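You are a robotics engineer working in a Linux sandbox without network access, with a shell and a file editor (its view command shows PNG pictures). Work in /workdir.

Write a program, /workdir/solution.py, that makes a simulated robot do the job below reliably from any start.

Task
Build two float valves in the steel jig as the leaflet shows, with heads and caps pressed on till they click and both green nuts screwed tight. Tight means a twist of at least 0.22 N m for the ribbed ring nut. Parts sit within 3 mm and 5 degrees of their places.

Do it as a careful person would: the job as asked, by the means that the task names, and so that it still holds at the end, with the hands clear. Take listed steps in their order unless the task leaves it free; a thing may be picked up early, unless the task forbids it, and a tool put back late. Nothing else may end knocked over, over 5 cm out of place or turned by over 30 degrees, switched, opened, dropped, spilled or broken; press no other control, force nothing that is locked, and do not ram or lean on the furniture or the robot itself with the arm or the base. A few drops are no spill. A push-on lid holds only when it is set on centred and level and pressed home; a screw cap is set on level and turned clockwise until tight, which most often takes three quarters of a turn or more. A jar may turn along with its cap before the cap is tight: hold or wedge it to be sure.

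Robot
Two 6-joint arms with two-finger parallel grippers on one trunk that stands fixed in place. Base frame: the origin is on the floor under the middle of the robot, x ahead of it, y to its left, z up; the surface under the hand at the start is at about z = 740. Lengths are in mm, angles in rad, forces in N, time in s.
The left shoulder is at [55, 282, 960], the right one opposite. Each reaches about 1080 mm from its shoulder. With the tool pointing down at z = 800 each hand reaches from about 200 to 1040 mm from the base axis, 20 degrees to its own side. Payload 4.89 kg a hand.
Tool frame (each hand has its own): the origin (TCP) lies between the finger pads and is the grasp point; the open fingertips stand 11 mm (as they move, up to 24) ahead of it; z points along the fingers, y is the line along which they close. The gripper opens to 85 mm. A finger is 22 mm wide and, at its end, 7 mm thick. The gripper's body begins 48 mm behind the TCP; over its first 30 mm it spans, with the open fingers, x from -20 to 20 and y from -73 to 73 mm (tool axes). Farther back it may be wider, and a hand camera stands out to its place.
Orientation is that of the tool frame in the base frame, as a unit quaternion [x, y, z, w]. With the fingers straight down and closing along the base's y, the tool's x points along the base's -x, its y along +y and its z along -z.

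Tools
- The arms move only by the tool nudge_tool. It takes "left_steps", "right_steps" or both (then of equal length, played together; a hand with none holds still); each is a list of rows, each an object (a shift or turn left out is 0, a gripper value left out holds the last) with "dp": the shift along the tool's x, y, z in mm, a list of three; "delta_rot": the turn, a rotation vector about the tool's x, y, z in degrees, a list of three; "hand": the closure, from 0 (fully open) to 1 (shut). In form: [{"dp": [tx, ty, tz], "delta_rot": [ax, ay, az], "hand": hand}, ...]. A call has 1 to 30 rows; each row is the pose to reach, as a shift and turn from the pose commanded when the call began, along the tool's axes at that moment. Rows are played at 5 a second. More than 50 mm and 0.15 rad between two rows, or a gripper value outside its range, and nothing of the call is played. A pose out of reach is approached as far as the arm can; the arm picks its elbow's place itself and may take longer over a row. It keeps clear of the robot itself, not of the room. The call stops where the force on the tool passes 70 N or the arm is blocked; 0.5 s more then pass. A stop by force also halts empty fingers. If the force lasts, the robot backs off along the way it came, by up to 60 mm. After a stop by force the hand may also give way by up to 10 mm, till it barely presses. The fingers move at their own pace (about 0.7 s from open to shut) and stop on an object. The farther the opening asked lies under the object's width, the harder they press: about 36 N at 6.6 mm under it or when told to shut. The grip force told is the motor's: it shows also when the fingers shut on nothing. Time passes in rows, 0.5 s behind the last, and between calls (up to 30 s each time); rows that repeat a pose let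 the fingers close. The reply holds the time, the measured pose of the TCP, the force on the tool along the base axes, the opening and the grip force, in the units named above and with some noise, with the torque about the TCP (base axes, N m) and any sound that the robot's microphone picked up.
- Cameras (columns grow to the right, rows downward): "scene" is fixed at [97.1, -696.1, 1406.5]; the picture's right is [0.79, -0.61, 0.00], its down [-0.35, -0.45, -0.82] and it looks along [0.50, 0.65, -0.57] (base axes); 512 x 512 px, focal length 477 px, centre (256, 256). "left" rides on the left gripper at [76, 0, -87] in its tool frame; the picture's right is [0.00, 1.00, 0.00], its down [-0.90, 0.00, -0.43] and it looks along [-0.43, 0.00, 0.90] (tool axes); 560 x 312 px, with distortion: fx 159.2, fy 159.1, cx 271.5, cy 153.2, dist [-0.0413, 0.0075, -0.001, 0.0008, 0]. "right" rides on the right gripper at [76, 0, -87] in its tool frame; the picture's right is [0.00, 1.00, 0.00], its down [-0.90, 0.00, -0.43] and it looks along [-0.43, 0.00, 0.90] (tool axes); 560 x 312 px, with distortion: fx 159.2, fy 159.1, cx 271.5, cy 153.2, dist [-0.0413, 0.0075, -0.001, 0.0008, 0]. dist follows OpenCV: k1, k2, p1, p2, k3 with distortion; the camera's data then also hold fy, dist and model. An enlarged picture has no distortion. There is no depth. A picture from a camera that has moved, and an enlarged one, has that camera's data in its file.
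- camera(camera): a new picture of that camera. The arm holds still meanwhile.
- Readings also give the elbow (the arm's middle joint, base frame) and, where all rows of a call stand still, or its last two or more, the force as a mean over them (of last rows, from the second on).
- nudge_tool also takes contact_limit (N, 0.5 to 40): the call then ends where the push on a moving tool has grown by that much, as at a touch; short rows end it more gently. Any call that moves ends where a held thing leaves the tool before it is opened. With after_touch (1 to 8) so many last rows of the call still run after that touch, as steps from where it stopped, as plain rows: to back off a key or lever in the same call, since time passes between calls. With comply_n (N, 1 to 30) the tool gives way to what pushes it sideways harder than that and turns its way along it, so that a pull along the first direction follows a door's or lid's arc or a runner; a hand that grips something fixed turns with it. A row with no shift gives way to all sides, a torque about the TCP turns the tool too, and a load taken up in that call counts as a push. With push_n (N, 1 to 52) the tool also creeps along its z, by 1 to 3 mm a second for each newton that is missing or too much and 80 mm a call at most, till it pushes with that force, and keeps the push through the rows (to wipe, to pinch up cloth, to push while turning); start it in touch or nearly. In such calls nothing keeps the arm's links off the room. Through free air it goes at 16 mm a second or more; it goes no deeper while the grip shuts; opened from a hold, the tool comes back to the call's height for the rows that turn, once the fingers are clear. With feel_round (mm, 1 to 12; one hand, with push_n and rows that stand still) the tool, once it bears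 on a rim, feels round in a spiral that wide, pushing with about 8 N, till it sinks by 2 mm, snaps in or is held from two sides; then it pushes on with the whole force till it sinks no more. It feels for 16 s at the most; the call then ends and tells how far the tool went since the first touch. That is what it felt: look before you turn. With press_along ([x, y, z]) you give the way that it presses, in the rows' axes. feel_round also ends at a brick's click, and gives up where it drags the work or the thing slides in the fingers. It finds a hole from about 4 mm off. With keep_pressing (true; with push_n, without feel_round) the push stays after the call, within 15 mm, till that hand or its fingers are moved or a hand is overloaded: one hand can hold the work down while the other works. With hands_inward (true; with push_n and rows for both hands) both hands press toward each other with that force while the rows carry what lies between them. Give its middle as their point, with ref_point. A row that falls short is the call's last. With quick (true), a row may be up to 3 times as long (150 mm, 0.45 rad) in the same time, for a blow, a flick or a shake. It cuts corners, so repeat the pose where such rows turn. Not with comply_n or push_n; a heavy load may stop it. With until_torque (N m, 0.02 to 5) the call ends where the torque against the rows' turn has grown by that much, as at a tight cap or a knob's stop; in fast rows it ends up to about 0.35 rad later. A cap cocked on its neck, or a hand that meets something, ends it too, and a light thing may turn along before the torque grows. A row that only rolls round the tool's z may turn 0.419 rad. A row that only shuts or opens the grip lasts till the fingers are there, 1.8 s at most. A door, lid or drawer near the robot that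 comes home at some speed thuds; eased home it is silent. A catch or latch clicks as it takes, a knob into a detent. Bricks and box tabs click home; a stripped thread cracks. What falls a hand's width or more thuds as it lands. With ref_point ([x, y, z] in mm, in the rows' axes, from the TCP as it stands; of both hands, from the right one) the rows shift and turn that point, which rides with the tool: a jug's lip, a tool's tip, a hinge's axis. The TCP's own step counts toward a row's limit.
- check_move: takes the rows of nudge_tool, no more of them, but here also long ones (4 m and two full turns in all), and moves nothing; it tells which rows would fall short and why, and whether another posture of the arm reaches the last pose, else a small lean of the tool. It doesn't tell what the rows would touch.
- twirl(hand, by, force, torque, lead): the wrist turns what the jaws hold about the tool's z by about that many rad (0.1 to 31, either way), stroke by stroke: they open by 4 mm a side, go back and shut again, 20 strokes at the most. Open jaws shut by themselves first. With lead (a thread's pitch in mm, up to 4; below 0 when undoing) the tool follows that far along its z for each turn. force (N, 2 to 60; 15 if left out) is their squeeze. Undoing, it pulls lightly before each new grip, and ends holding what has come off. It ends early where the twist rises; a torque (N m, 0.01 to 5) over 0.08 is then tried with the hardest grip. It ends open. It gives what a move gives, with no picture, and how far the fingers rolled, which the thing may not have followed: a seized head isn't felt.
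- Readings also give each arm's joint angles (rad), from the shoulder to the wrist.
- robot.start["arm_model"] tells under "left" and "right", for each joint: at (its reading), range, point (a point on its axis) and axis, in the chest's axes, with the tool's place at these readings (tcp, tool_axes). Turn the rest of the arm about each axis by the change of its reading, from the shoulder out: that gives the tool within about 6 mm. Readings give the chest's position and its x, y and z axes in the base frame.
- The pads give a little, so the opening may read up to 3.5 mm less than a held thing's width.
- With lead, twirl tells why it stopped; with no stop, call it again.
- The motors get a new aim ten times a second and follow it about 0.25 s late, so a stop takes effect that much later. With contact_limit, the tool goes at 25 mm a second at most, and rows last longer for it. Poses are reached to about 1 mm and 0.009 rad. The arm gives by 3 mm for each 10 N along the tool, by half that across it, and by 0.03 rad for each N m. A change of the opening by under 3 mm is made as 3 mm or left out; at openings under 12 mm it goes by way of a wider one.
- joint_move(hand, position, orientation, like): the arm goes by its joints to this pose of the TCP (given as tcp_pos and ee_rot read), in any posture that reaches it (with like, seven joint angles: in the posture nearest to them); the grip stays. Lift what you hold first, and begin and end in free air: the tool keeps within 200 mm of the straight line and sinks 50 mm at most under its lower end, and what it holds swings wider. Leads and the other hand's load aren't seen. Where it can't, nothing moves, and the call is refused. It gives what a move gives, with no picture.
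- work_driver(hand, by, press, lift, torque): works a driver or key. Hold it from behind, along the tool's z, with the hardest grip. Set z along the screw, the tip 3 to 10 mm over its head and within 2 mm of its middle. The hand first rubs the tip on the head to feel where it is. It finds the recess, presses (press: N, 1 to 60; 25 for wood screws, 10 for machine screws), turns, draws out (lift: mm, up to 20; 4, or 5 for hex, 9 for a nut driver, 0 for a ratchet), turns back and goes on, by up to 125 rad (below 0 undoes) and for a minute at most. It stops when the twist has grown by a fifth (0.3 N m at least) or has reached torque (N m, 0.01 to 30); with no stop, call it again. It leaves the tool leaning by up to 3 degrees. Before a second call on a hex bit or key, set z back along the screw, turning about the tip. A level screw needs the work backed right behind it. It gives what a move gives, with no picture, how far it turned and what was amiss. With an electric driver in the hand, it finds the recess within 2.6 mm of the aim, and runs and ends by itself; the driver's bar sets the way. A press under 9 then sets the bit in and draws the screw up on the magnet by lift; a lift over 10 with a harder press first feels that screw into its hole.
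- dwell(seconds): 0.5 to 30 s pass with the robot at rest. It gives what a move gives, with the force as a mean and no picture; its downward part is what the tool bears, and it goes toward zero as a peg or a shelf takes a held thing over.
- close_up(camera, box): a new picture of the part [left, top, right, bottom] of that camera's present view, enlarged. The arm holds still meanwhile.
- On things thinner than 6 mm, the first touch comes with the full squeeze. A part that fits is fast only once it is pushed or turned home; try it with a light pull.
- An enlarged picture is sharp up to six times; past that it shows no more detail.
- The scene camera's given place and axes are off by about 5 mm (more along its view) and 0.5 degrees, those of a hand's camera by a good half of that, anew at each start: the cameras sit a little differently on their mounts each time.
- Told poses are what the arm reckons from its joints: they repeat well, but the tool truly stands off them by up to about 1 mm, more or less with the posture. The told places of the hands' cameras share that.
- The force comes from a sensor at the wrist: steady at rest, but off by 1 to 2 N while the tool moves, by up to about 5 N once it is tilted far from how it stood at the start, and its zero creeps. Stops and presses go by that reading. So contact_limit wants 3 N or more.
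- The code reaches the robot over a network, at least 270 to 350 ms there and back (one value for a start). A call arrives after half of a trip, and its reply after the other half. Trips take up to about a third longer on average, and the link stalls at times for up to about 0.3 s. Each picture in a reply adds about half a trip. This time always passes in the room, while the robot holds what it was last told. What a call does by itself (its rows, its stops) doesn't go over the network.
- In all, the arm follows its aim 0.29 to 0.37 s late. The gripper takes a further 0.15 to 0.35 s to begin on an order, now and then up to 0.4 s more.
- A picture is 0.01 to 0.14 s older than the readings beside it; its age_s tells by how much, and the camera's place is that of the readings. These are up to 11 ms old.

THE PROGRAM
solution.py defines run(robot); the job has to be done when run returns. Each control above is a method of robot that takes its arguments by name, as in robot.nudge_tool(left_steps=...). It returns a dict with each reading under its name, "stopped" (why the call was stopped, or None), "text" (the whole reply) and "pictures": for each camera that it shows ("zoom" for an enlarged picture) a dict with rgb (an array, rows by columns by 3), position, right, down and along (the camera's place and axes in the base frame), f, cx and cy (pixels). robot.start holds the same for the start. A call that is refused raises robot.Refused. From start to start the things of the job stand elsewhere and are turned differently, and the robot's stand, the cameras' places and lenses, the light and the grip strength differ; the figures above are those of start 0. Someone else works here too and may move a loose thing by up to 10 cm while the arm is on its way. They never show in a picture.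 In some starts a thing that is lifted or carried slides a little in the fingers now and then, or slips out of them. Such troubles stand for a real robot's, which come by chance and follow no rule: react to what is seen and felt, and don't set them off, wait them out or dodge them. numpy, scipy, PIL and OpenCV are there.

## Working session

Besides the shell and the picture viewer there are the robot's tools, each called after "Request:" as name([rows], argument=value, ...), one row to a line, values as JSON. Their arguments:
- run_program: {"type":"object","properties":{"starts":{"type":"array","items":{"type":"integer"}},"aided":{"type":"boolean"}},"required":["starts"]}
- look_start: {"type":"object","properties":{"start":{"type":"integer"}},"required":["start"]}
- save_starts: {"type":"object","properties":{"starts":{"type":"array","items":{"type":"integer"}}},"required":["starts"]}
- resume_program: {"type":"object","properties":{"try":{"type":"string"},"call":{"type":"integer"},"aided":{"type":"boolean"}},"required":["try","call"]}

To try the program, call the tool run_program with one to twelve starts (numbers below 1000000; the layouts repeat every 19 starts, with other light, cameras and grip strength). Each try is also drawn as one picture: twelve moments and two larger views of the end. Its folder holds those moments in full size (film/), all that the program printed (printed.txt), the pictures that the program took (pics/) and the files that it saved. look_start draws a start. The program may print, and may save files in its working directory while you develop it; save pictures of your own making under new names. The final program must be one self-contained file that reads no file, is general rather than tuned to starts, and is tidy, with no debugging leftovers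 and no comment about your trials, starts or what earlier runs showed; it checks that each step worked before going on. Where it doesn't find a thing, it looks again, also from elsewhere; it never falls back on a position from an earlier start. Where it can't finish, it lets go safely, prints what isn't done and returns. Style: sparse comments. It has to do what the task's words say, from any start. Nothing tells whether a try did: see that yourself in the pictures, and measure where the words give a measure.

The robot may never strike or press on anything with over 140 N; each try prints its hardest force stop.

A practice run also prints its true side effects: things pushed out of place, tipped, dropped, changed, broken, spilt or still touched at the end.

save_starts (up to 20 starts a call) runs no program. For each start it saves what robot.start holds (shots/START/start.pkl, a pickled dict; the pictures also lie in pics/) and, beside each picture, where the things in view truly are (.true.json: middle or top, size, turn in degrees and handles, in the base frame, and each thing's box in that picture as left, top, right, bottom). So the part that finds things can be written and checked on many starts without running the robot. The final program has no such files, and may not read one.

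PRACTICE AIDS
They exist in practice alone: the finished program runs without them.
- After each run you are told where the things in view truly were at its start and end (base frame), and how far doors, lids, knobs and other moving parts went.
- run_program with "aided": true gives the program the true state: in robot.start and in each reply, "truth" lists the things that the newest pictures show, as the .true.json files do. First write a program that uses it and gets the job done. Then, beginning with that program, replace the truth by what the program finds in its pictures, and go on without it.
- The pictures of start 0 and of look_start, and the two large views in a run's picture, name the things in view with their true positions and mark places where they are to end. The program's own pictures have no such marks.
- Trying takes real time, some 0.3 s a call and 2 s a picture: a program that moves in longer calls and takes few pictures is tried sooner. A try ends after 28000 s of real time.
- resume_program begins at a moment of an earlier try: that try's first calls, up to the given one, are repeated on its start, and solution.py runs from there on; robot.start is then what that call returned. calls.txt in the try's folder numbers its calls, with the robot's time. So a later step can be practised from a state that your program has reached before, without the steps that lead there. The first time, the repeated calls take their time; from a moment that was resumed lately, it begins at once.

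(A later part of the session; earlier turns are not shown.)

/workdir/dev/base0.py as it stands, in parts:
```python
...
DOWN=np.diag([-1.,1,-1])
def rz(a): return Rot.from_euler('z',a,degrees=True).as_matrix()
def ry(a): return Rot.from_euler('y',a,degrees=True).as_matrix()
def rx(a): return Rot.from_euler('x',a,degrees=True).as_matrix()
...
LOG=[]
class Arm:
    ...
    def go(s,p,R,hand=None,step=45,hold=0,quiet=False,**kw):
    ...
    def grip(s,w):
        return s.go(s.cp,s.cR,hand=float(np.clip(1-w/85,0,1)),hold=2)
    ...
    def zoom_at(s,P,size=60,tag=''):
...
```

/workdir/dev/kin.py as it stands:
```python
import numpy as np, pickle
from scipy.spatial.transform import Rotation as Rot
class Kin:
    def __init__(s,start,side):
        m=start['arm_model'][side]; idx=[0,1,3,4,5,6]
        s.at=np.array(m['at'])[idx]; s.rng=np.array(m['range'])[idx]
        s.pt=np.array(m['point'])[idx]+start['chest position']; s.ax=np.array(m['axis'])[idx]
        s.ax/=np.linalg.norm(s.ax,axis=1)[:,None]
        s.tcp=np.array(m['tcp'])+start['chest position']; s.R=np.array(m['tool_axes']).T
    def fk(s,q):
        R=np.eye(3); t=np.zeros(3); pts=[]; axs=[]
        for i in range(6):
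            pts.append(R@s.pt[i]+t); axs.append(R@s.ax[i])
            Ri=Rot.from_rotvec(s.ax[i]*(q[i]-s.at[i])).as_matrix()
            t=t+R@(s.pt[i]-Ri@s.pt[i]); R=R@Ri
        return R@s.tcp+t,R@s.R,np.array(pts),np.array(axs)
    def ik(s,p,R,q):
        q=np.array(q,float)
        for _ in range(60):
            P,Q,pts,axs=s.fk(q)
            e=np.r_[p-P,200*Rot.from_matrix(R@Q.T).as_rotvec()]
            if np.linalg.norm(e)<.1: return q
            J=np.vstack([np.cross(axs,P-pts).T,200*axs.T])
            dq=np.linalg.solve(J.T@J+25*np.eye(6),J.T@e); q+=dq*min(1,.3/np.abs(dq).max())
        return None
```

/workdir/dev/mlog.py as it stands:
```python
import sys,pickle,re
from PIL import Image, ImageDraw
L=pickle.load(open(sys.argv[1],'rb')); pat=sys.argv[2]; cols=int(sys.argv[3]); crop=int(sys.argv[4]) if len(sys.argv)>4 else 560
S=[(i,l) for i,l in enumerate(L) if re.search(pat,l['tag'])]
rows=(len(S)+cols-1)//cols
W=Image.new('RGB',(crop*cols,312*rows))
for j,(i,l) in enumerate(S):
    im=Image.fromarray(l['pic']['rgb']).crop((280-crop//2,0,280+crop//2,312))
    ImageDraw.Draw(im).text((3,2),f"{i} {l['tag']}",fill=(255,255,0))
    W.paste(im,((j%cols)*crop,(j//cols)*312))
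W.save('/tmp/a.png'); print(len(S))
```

View /tmp/a.png

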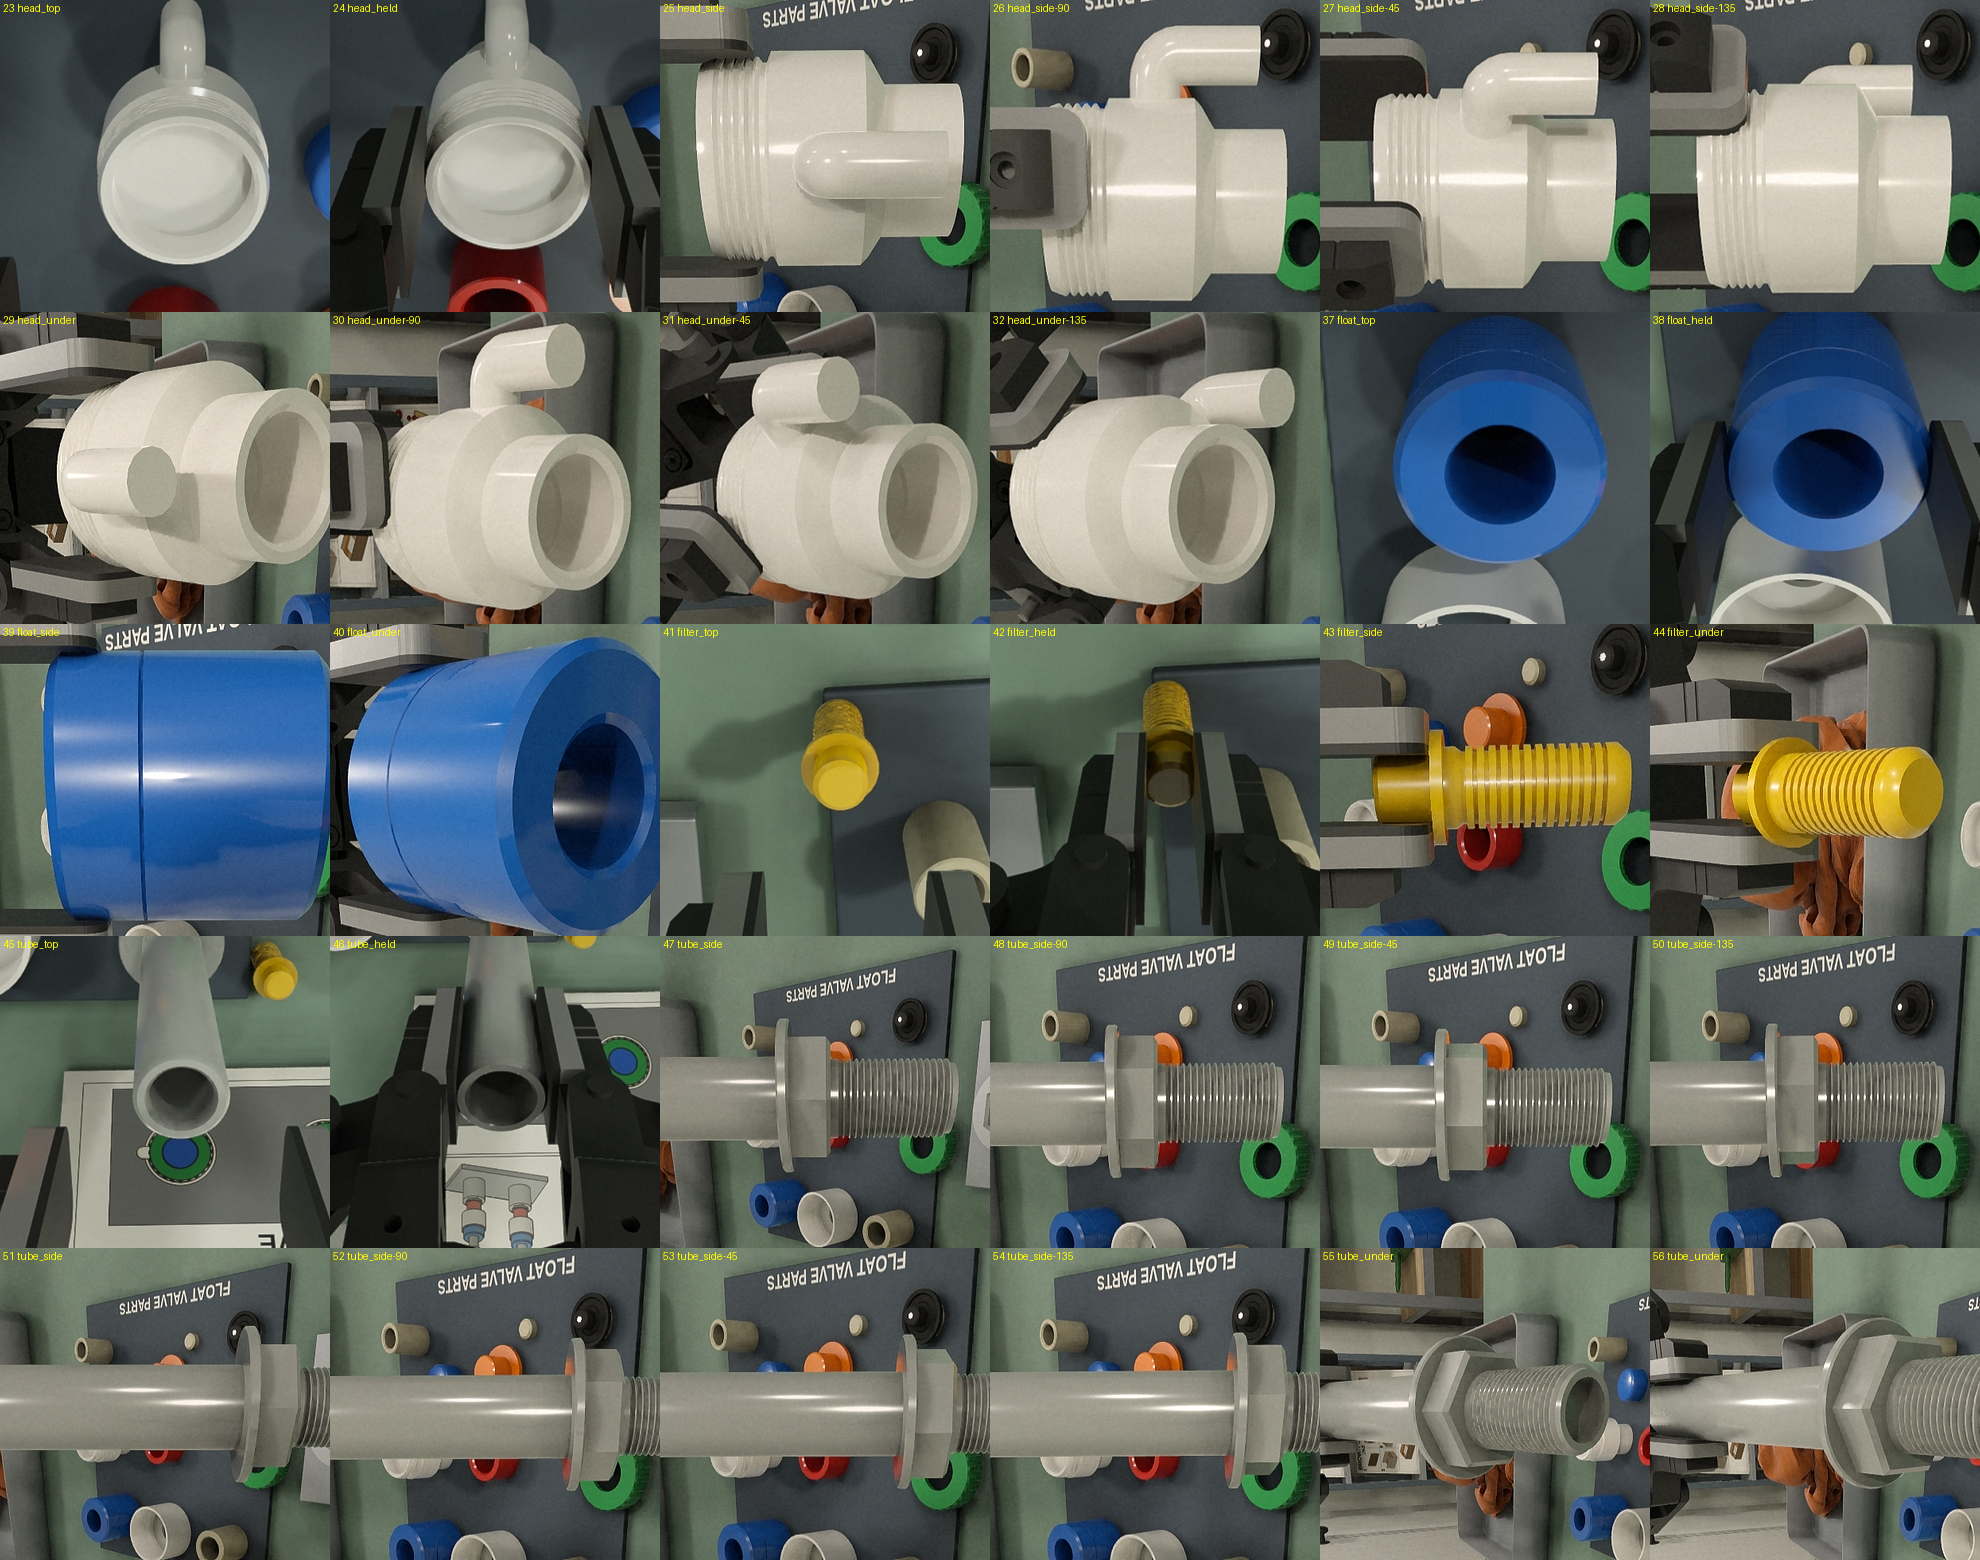

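```bash
cd /workdir
cat > /tmp/t.py <<'EOF'
import pickle,numpy as np
L=pickle.load(open('/workdir/runs/006_start14/log.pkl','rb'))
def bp(p,u,v,z):
    d=p['along']+p['right']*(u-p['cx'])/p['f']+p['down']*(v-p['cy'])/p['f']
    return p['position']+d*(z-p['position'][2])/d[2]
print(bp(L[0]['pic'],115+72,285,762))
print(bp(L[19]['pic'],115+121,1207-936,762))
EOF
python3 /tmp/t.py
```

```text
[ 574.32948752 -366.22419166  762.        ]
[ 639.9291798 -203.0534777  762.       ]
```

```bash
cd /workdir; cat dev/base0.py > solution.py; cat >> solution.py <<'EOF'
import sys
def run(robot):
    sys.stdout=open('log.txt','w')
    L=Arm(robot,'left'); R=Arm(robot,'right')
    J=np.array([640,-35,785.])
    for A,B,sg in ((R,L,-1),(L,R,1)):
        B.go([560,-sg*380,1100],DOWN)
        for yaw,tilt,tx,d in ((0,0,0,130),(0,0,0,230),(70,0,0,150),(-70,0,0,150),(sg*130,0,0,170),(0,25,0,150),(0,0,25,150),(0,0,-25,150)):
            Rg=rz(yaw)@rx(tx)@DOWN@ry(tilt)
            p=J-Rg@np.array([55,0,d-87.])
            A.go(p+[0,0,60],Rg); A.go(p,Rg,hold=1)
            A.zoom_at(J+[0,50,0],60,'jigL'); A.zoom_at(J-[0,50,0],60,'jigR'); A.zoom_at(J,130,'jig')
            A.go(p+[0,0,60],Rg)
        A.go([600,-35,1030],DOWN)
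        A.zoom_at([850,-35,840],420,'leaf')
        A.go([720,-35,1080],DOWN@ry(-10))
        A.zoom_at([850,-35,840],420,'leaf')
        A.go([800,sg*250,1080],rz(-sg*90)@DOWN)
        A.zoom_at([850,-35,840],420,'leaf')
        A.go([600,sg*250,1080],DOWN)
    P=np.array([600,-35,1030.])
    RL=rx(-45)@DOWN; RR=rx(45)@DOWN@rz(90)
    RL2=rx(-70)@DOWN; RR2=rx(70)@DOWN@rz(90)
    for a,w in ((90,85),(90,30),(0,30)):
        RRk=rx(45)@DOWN@rz(a)
        R.go(P+RRk[:,2]*80,RRk,hand=1-w/85); L.go(P-RL@np.array([76,0,330.]),RL,hand=0)
        L.zoom_at(P,280,'gripper'); LOG[-1].update(rp=R.p.copy(),rR=R.R.copy())
    parts=[('cap',573,-366,746,16,28,9,0),('nut',640,-203,746,16,50,10,90)]
    for name,x,y,z0,h,w,depth,yaw in parts:
        print('==',name)
        Rg=rz(yaw)@DOWN
        zt=z0+h-depth+23
        L.go([560,330,1100],DOWN,hand=1.0)
        R.go([x,y,1020],Rg,hand=max(0,1-(w+16)/85))
        R.go([x,y,zt+60],Rg); R.zoom_at([x,y,z0+h-5],70,name+'_top')
        R.go([x,y,zt],Rg,step=20,contact_limit=10)
        R.grip(max(0,w-12)); print(R.open,R.last['right_gripper_force'])
        R.zoom_at([x,y,z0+h-5],70,name+'_held')
        R.go([x,y,zt+60],Rg,step=20)
        R.go([x,y,1030],Rg)
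        off=zt-(z0+h/2)
        for RRk,RLk,tag in ((RR,RL,'side'),(RR2,RL2,'under')):
            R.go(P-RRk[:,2]*off,RRk)
            L.go(P-RLk@np.array([76,0,80.]),RLk)
            L.zoom_at(P,max(h,w)*1.25,name+'_'+tag); LOG[-1].update(rp=R.p.copy(),rR=R.R.copy(),off=off)
            L.go(P-RLk@np.array([76,0,180.]),RLk)
        L.go([560,330,1100],DOWN,hand=1.0)
        R.go([x,y,1030],Rg); R.go([x,y,zt+30],Rg); R.go([x,y,zt+.3],Rg,step=10,contact_limit=6)
        R.grip(min(85,w+16)); R.go([x,y,1020],Rg)
    L.go([560,330,1100],DOWN,hand=0.)
    for Q,t in (([718,323,770],'holderT'),([545,150,770],'holderF'),([545,328,750],'ped')):
        for yaw in (0,70,-70):
            Rg=rz(yaw)@DOWN@ry(20)
            L.go(np.array(Q)-Rg@np.array([40,0,200 if t=='holderT' else 130.]),Rg); L.zoom_at(Q,70,t)
        L.go([600,250,1050],DOWN)
    pickle.dump(LOG,open('log.pkl','wb'))
    sys.stdout.flush()
EOF
```

```text
(no output)
```

Request:
run_program(starts=[14], aided=true)

```text
start 14: the program crashed; ended at 177 s after 133 calls; force stops 0; side effects: none; picture: runs/007_start14/film.png
truly, at the start (base frame, mm): riser tube middle [747.0, 357.0, 831.0], turned -88.0 degrees; height collar middle [659.0, 193.0, 758.0], turned -99.0 degrees; float guard middle [744.0, 267.0, 764.0], turned 95.0 degrees; ring float middle [742.0, 173.0, 771.0], turned 54.0 degrees; inlet filter middle [524.0, 115.0, 768.0], turned -97.0 degrees; rubber diaphragm middle [569.0, 363.0, 753.0], turned -114.0 degrees; pilot insert middle [553.0, 269.0, 759.0], turned -87.0 degrees; riser tube middle [718.0, -227.0, 833.0], turned -90.0 degrees; height collar middle [630.0, -310.0, 758.0], turned -90.0 degrees; float guard middle [718.0, -312.0, 764.0],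 turned -90.0 degrees; ring float middle [711.0, -384.0, 771.0], turned -2.0 degrees; inlet filter middle [740.0, -183.0, 762.0], turned -179.0 degrees; rubber diaphragm middle [545.0, -222.0, 759.0], turned -90.0 degrees; pilot insert middle [572.0, -306.0, 759.0], turned 34.0 degrees; spout head middle [646.0, 133.0, 763.0], turned 179.0 degrees; ribbed ring nut middle [630.0, 346.0, 754.0], turned 97.0 degrees
truly, at the end (base frame, mm): riser tube middle [747.0, 357.0, 831.0], turned -88.0 degrees; height collar middle [659.0, 193.0, 758.0], turned -99.0 degrees; float guard middle [744.0, 267.0, 764.0], turned 95.0 degrees; ring float middle [742.0, 173.0, 771.0], turned 54.0 degrees; inlet filter middle [524.0, 115.0, 768.0], turned -97.0 degrees; rubber diaphragm middle [569.0, 363.0, 753.0], turned -114.0 degrees; pilot insert middle [553.0, 269.0, 759.0], turned -87.0 degrees; riser tube middle [718.0, -227.0, 833.0], turned -90.0 degrees; height collar middle [630.0, -310.0, 758.0], turned -90.0 degrees; float guard middle [718.0, -312.0, 764.0], turned -90.0 degrees; ring float middle [711.0, -384.0, 771.0], turned -2.0 degrees; inlet filter middle [740.0, -183.0, 762.0], turned -179.0 degrees; rubber diaphragm middle [545.0, -222.0, 759.0], turned -90.0 degrees; pilot insert middle [572.0, -306.0, 759.0], turned 34.0 degrees; spout head middle [646.0, 133.0, 763.0], turned 179.0 degrees; ribbed ring nut middle [630.0, 346.0, 754.0], turned 97.0 degrees
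Traceback (most recent call last):
  File "solution.py", line 99, in run
    L.zoom_at(P,max(h,w)*1.25,name+'_'+tag); LOG[-1].update(rp=R.p.copy(),rR=R.R.copy(),off=off)
    ~~~~~~~~~^^^^^^^^^^^^^^^^^^^^^^^^^^^^^^
  File "solution.py", line 45, in zoom_at
    r=s.r.close_up(camera=s.side,box=[int(max(0,u-w)),int(max(0,v-h)),int(min(560,u+w)),int(min(312,v+h))])
Refused: 1705 is not a number from 0 to 312
```

```bash
cd /workdir; D=$(ls -d runs/* | tail -1); echo $D; grep -v None $D/log.txt | head -58;  python3 dev/mlog.py $D/log.pkl '^(cap|nut|holder|ped)' 6 330; cp /tmp/a.png /tmp/b.png; python3 dev/mlog.py $D/log.pkl '^(gripper|leaf)' 3 560
```

```text
runs/007_start14
== cap
16.3 0.0Traceback (most recent call last):
  File "/workdir/dev/mlog.py", line 3, in <module>
    L=pickle.load(open(sys.argv[1],'rb')); pat=sys.argv[2]; cols=int(sys.argv[3]); crop=int(sys.argv[4]) if len(sys.argv)>4 else 560
                  ~~~~^^^^^^^^^^^^^^^^^^
FileNotFoundError: [Errno 2] No such file or directory: 'runs/007_start14/log.pkl'
Traceback (most recent call last):
  File "/workdir/dev/mlog.py", line 3, in <module>
    L=pickle.load(open(sys.argv[1],'rb')); pat=sys.argv[2]; cols=int(sys.argv[3]); crop=int(sys.argv[4]) if len(sys.argv)>4 else 560
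                  ~~~~^^^^^^^^^^^^^^^^^^
FileNotFoundError: [Errno 2] No such file or directory: 'runs/007_start14/log.pkl'
```

View /tmp/b.png

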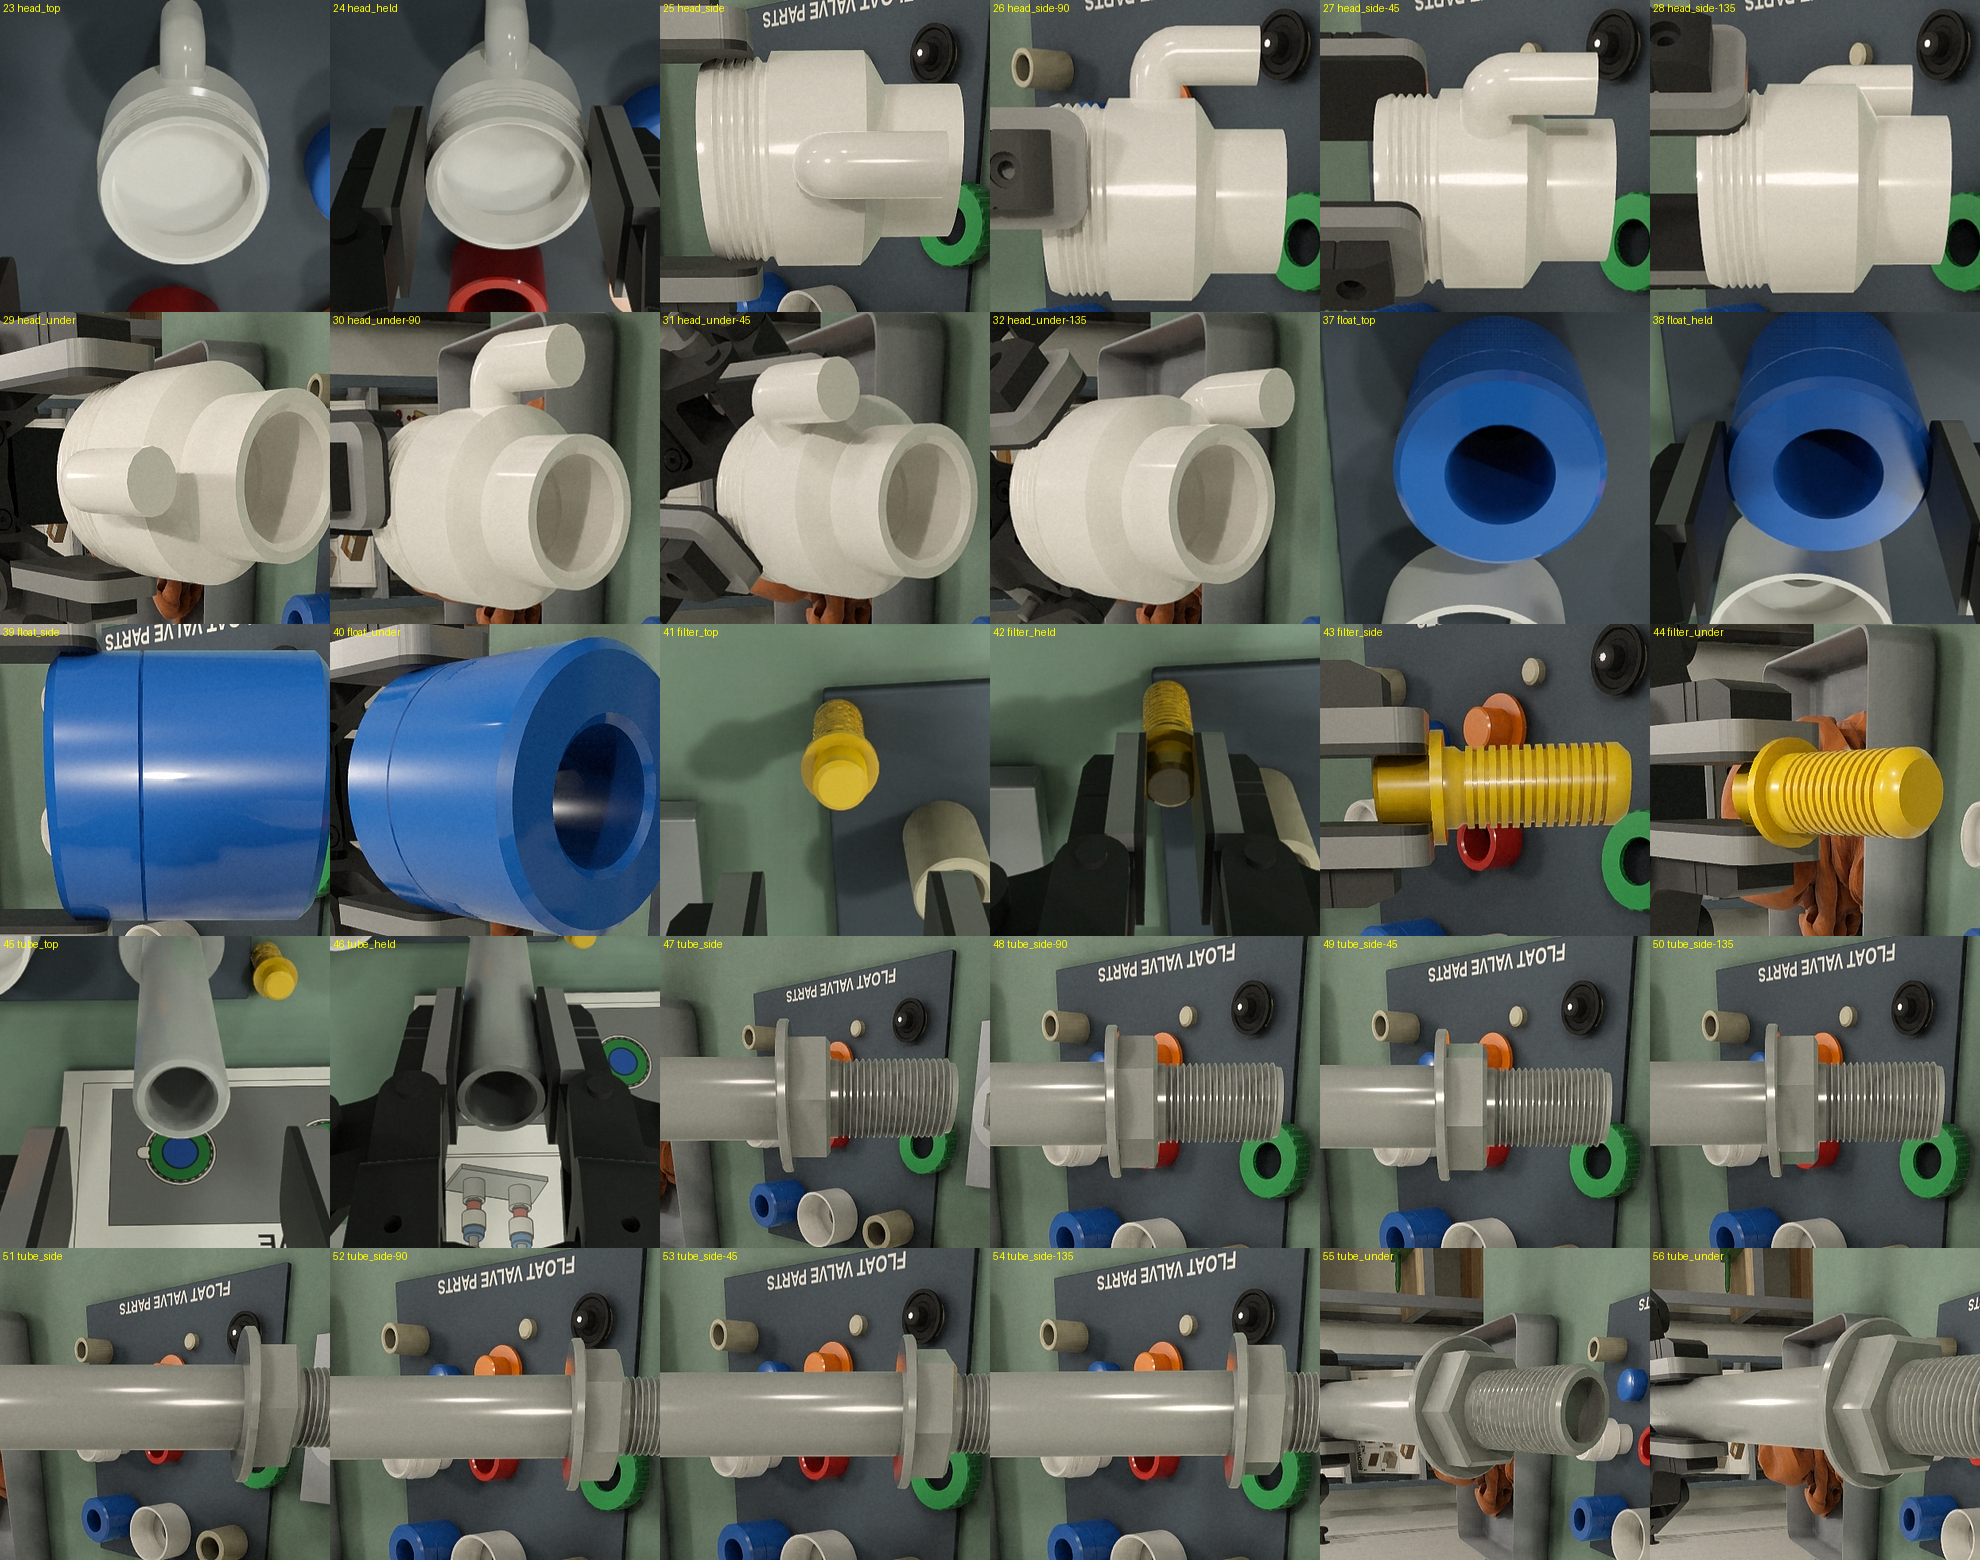

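View /tmp/a.png

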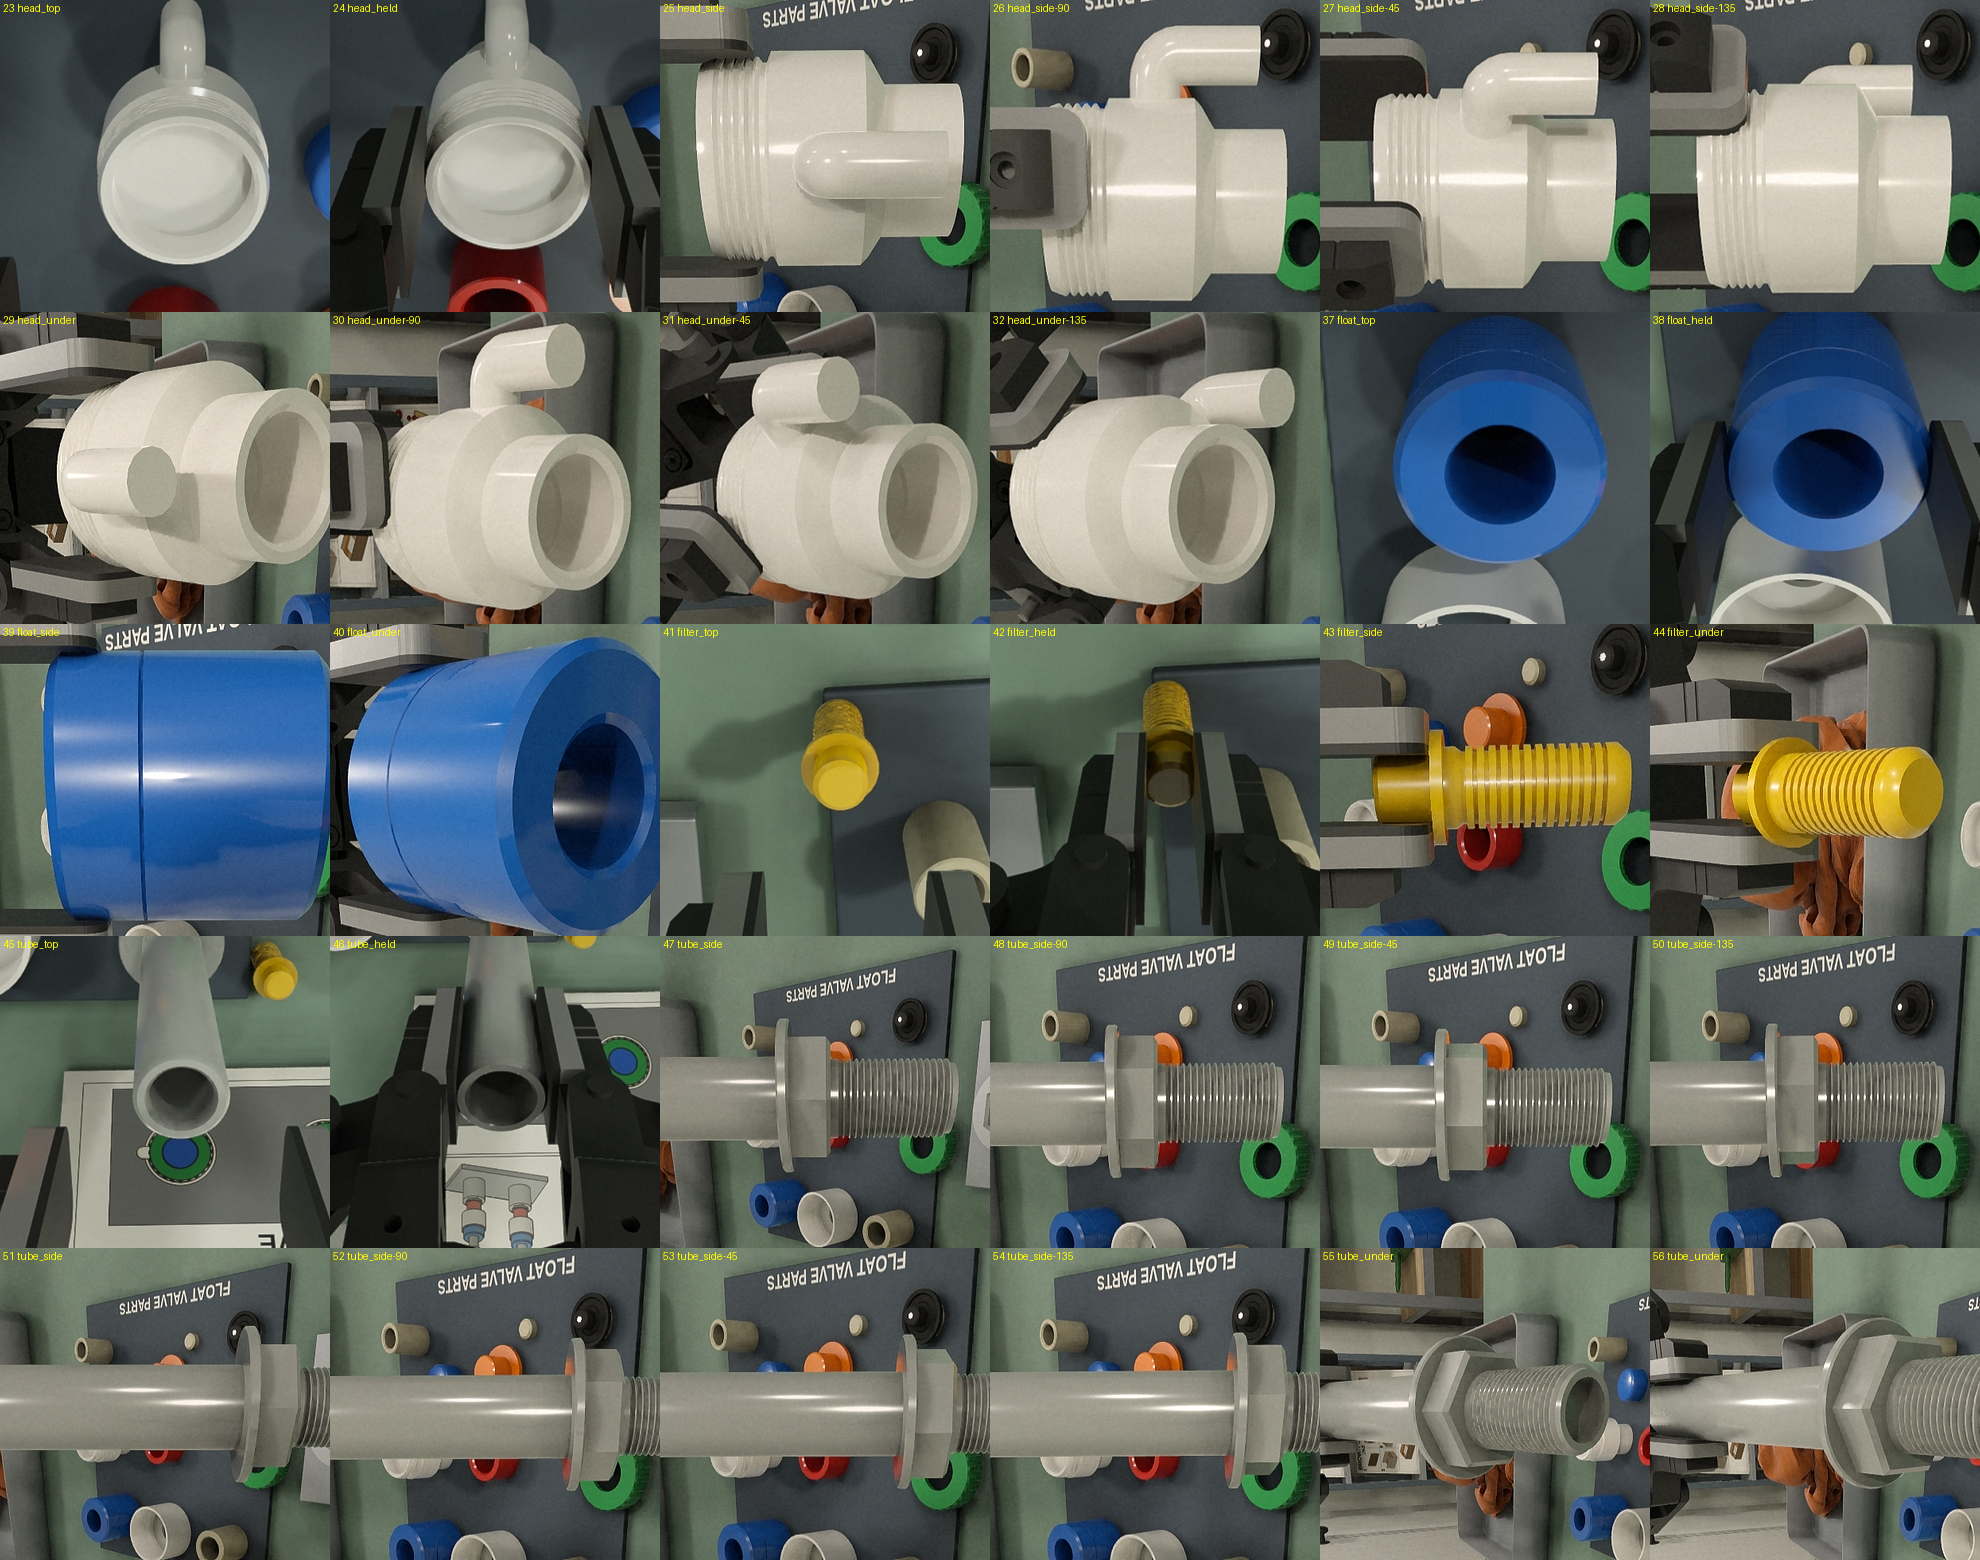

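```bash
cd /workdir; D=runs/007_start14; awk '{print}' $D/log.txt | cut -c1-190 | sed -n '1,200p' | awk 'NR<6 || NR>28' | cut -c1-170
```

```text
go left [ 560  380 1100] err [ 0.1 -0.4  0.4] ang [-0.23  0.    0.  ] f [ 0.5 -0.4 -0.3] open 85.1 None t 1.2
go right [695. -35. 888.] err [ 0.2 -0.1 -0.8] ang [-0.23  0.11  0.  ] f [ 0.1 -0.6  0.4] open 85.1 None t 3.7
go right [695. -35. 828.] err [-0.5 -0.7 -0.1] ang [0. 0. 0.] f [0.1 0.  0.5] open 85.1 None t 5.2
go right [695. -35. 888.] err [ 0.  -0.3 -0.1] ang [0. 0. 0.] f [ 0.1 -0.4 -0.1] open 85.1 None t 8.1
go right [695. -35. 988.] err [-0.3 -0.5 -0.3] ang [0. 0. 0.] f [ 0.4 -0.4 -0.4] open 85.1 None t 9.6
go right [ 600 -250 1080] err [-0.4 -0.6  0.8] ang [ 0.11 -0.46 -0.23] f [-0.1 -0.3  0.1] open 85.1 None t 70.2
go right [ 560 -380 1100] err [ 0.1 -0.5  0.5] ang [ 0.34 -0.34 -0.11] f [0.4 0.1 0.2] open 85.1 None t 72.0
go left [695. -35. 888.] err [-0.3  0.   0.5] ang [0.   0.11 0.11] f [ 0.6 -0.1  0. ] open 85.1 None t 75.9
go left [695. -35. 828.] err [-0.4 -0.4  0.9] ang [0.   0.11 0.11] f [ 0.  -0.5  0.4] open 85.1 None t 78.3
go left [695. -35. 888.] err [-0.5 -0.4  0.7] ang [0.   0.11 0.11] f [ 0.3 -0.6 -1. ] open 85.1 None t 81.2
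go left [695. -35. 988.] err [-0.5 -0.3  0.4] ang [0.   0.11 0.11] f [ 0.3 -1.  -1.2] open 85.1 None t 82.7
go left [695. -35. 928.] err [-0.3 -0.4  0.6] ang [0.   0.11 0.11] f [ 0.5 -1.1 -0.2] open 85.1 None t 84.2
go left [695. -35. 988.] err [-0.3 -0.4  0.4] ang [0.   0.11 0.11] f [ 0.5  0.  -1.2] open 85.1 None t 87.2
go left [658.8  16.7 908. ] err [-0.21  0.12  0.6 ] ang [-0.29  0.22  0.05] f [ 0.5 -1.4  0.4] open 85.1 None t 89.9
go left [658.8  16.7 848. ] err [ 0.19 -0.18  0.4 ] ang [-0.2   0.28 -0.11] f [ 0.  -0.2  0.1] open 85.1 None t 91.5
go left [658.8  16.7 908. ] err [ 0.09 -0.18 -0.1 ] ang [-0.13  0.19 -0.11] f [ 0.8 -0.4 -0.8] open 85.1 None t 94.3
go left [658.8 -86.7 908. ] err [-0.51 -0.42  0.1 ] ang [-0.13 -0.19  0.04] f [ 0.6 -1.3 -0.1] open 85.1 None t 99.0
go left [658.8 -86.7 848. ] err [-0.41 -0.42  0.7 ] ang [-0.13 -0.19  0.04] f [ 0.2 -0.3 -0.4] open 85.1 None t 100.5
go left [658.8 -86.7 908. ] err [-0.41 -0.12  0.4 ] ang [-0.16 -0.03  0.04] f [ 0.2 -0.6 -0.8] open 85.1 None t 103.4
go left [604.6   7.1 928. ] err [  9.05 -17.43  -3.1 ] ang [-0.1   0.05 27.74] f [-0.1 -1.5 -0.6] open 85.1 None t 107.7
go left [604.6   7.1 868. ] err [  9.05 -17.23  -2.8 ] ang [ 0.    0.   27.74] f [ 0.4 -0.8 -0.7] open 85.1 None t 109.2
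go left [604.6   7.1 928. ] err [  8.95 -17.43  -3.1 ] ang [ 0.    0.   27.74] f [ 0.1 -0.5 -0.5] open 85.1 None t 112.2
go left [716.5 -35.  878.9] err [-102.87   24.7    46.15] ang [ 34.23  -6.73 154.38] f [ 0.2 -0.5 -0.5] open 85.1 None t 113.4
go left [716.5 -35.  818.9] err [-126.87   34.1    51.35] ang [ 34.23  -6.73 154.38] f [ 0.3 -0.5 -0.2] open 85.1 None t 114.9
go left [716.5 -35.  878.9] err [-102.77   24.7    45.75] ang [ 34.38  -6.73 154.35] f [ 0.2 -0.4 -1.3] open 85.1 None t 117.8
go left [695.  -61.6 902.1] err [-75.3   51.92  24.9 ] ang [  1.17 -29.71 156.48] f [-0.2 -0.6 -0.2] open 85.1 None t 119.1
go left [695.  -61.6 842.1] err [-73.7   67.22  38.4 ] ang [  1.81 -30.54 157.31] f [ 0.8 -1.2 -0.5] open 85.1 None t 120.6
go left [695.  -61.6 902.1] err [-76.3   45.22  34.  ] ang [  1.65 -30.71 157.3 ] f [ 0.8 -0.1 -0.7] open 85.1 None t 123.5
go left [695.   -8.4 902.1] err [-94.4  -54.82  15.1 ] ang [  1.19 -30.57 157.32] f [0.5 1.3 0.2] open 85.1 None t 125.8
go left [695.   -8.4 842.1] err [-91.5  -32.62  19.4 ] ang [  1.35 -30.63 157.31] f [-0.2  0.8  0.7] open 85.1 None t 127.3
go left [695.   -8.4 902.1] err [-94.5  -54.52  15.2 ] ang [  1.19 -30.63 157.29] f [-0.1  1.5 -0.4] open 85.1 None t 130.2
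go left [ 600  -35 1030] err [ 75.8 -72.  -14.2] ang [  0.33 -36.43 155.99] f [ 0.4  0.5 -0.3] open 85.1 None t 132.2
go left [ 720  -35 1080] err [-160.5  -54.   -10.4] ang [  0.07 -36.68 155.78] f [0.6 0.1 0.5] open 85.1 None t 134.2
go left [ 800  250 1080] err [-299.5 -411.7  -49.2] ang [  12.18   36.76 -133.59] f [0.1 0.8 0.5] open 85.1 None t 136.7
go left [ 600  250 1080] err [  36.3 -302.8    9.1] ang [  10.4    38.4  -140.88] f [-0.4  0.7  0.1] open 85.1 None t 140.5
go right [600.   21.6 973.4] err [-12.8  -94.27  29.57] ang [-7.55 -9.63 18.15] f [-13.3  -8.3   2.9] open 84.4 None t 143.6
go left [ 676.   198.3 1263.3] err [ -35.6  -246.65 -174.75] ang [  28.28  -18.13 -147.32] f [15.5  8.9 -2.8] open 85.1 None t 144.8
go right [600.   21.6 973.4] err [-11.   -93.77  30.07] ang [-7.19 -9.46 18.57] f [-8.1 -6.8  2.3] open 30.4 None t 147.4
go left [ 676.   198.3 1263.3] err [ -37.6  -247.65 -174.55] ang [  27.03  -18.72 -147.69] f [ 8.9  7.9 -0.9] open 85.1 None t 148.5
go right [600.   21.6 973.4] err [-10.2  -93.17  28.27] ang [-7.42 -7.99 19.29] f [ 0.3 -3.2 -2.2] open 30.4 None t 152.4
go left [ 676.   198.3 1263.3] err [ -39.8  -250.75 -172.15] ang [  26.77  -19.22 -148.25] f [1.1 3.6 3.3] open 85.1 None t 153.6
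== cap
go left [ 560  330 1100] err [ 288.  -460.3  -88.3] ang [  26.82  -18.35 -148.71] f [-0.6 -0.9 -1.2] open 0.0 None t 156.4
go right [ 573 -366 1020] err [110.1 -71.   88.2] ang [-7.85 -8.19 19.84] f [-0.6 -0.8 -0.3] open 44.4 None t 159.1
go right [ 573 -366  836] err [139.9 -91.1  91.1] ang [-8.08 -8.19 19.84] f [-0.8 -0.6  0.2] open 44.4 None t 161.0
go right [ 573 -366  776] err [149.2 -98.3  92.4] ang [-7.96 -8.31 19.84] f [-0.4 -0.4  0.3] open 44.4 None t 164.9
go right [ 722.2 -464.3  868.4] err [0.  0.  0.1] ang [0. 0. 0.] f [-0.1 -0.4  0.3] open 16.3 None t 166.8
16.3 0.0
go right [ 573 -366  836] err [1.2 0.5 0.6] ang [-0.46  0.23 -0.11] f [ 0.1 -0.5 -0.4] open 16.3 None t 170.2
go right [ 573 -366 1030] err [0.8 1.  0.6] ang [-0.46  0.23  0.  ] f [-0.3  0.  -0.4] open 16.3 None t 172.2
go right [ 600.   -50.6 1045.6] err [ 2.1  -9.74 -0.36] ang [-1.41 -0.77  2.92] f [ 0.7 -0.3  1.3] open 16.3 None t 175.7
go left [ 676.    21.6 1086.6] err [ 170.7  -151.47  -73.97] ang [  41.11  -77.47 -136.4 ] f [-0.4 -0.6 -1.1] open 0.0 None t 176.8
```

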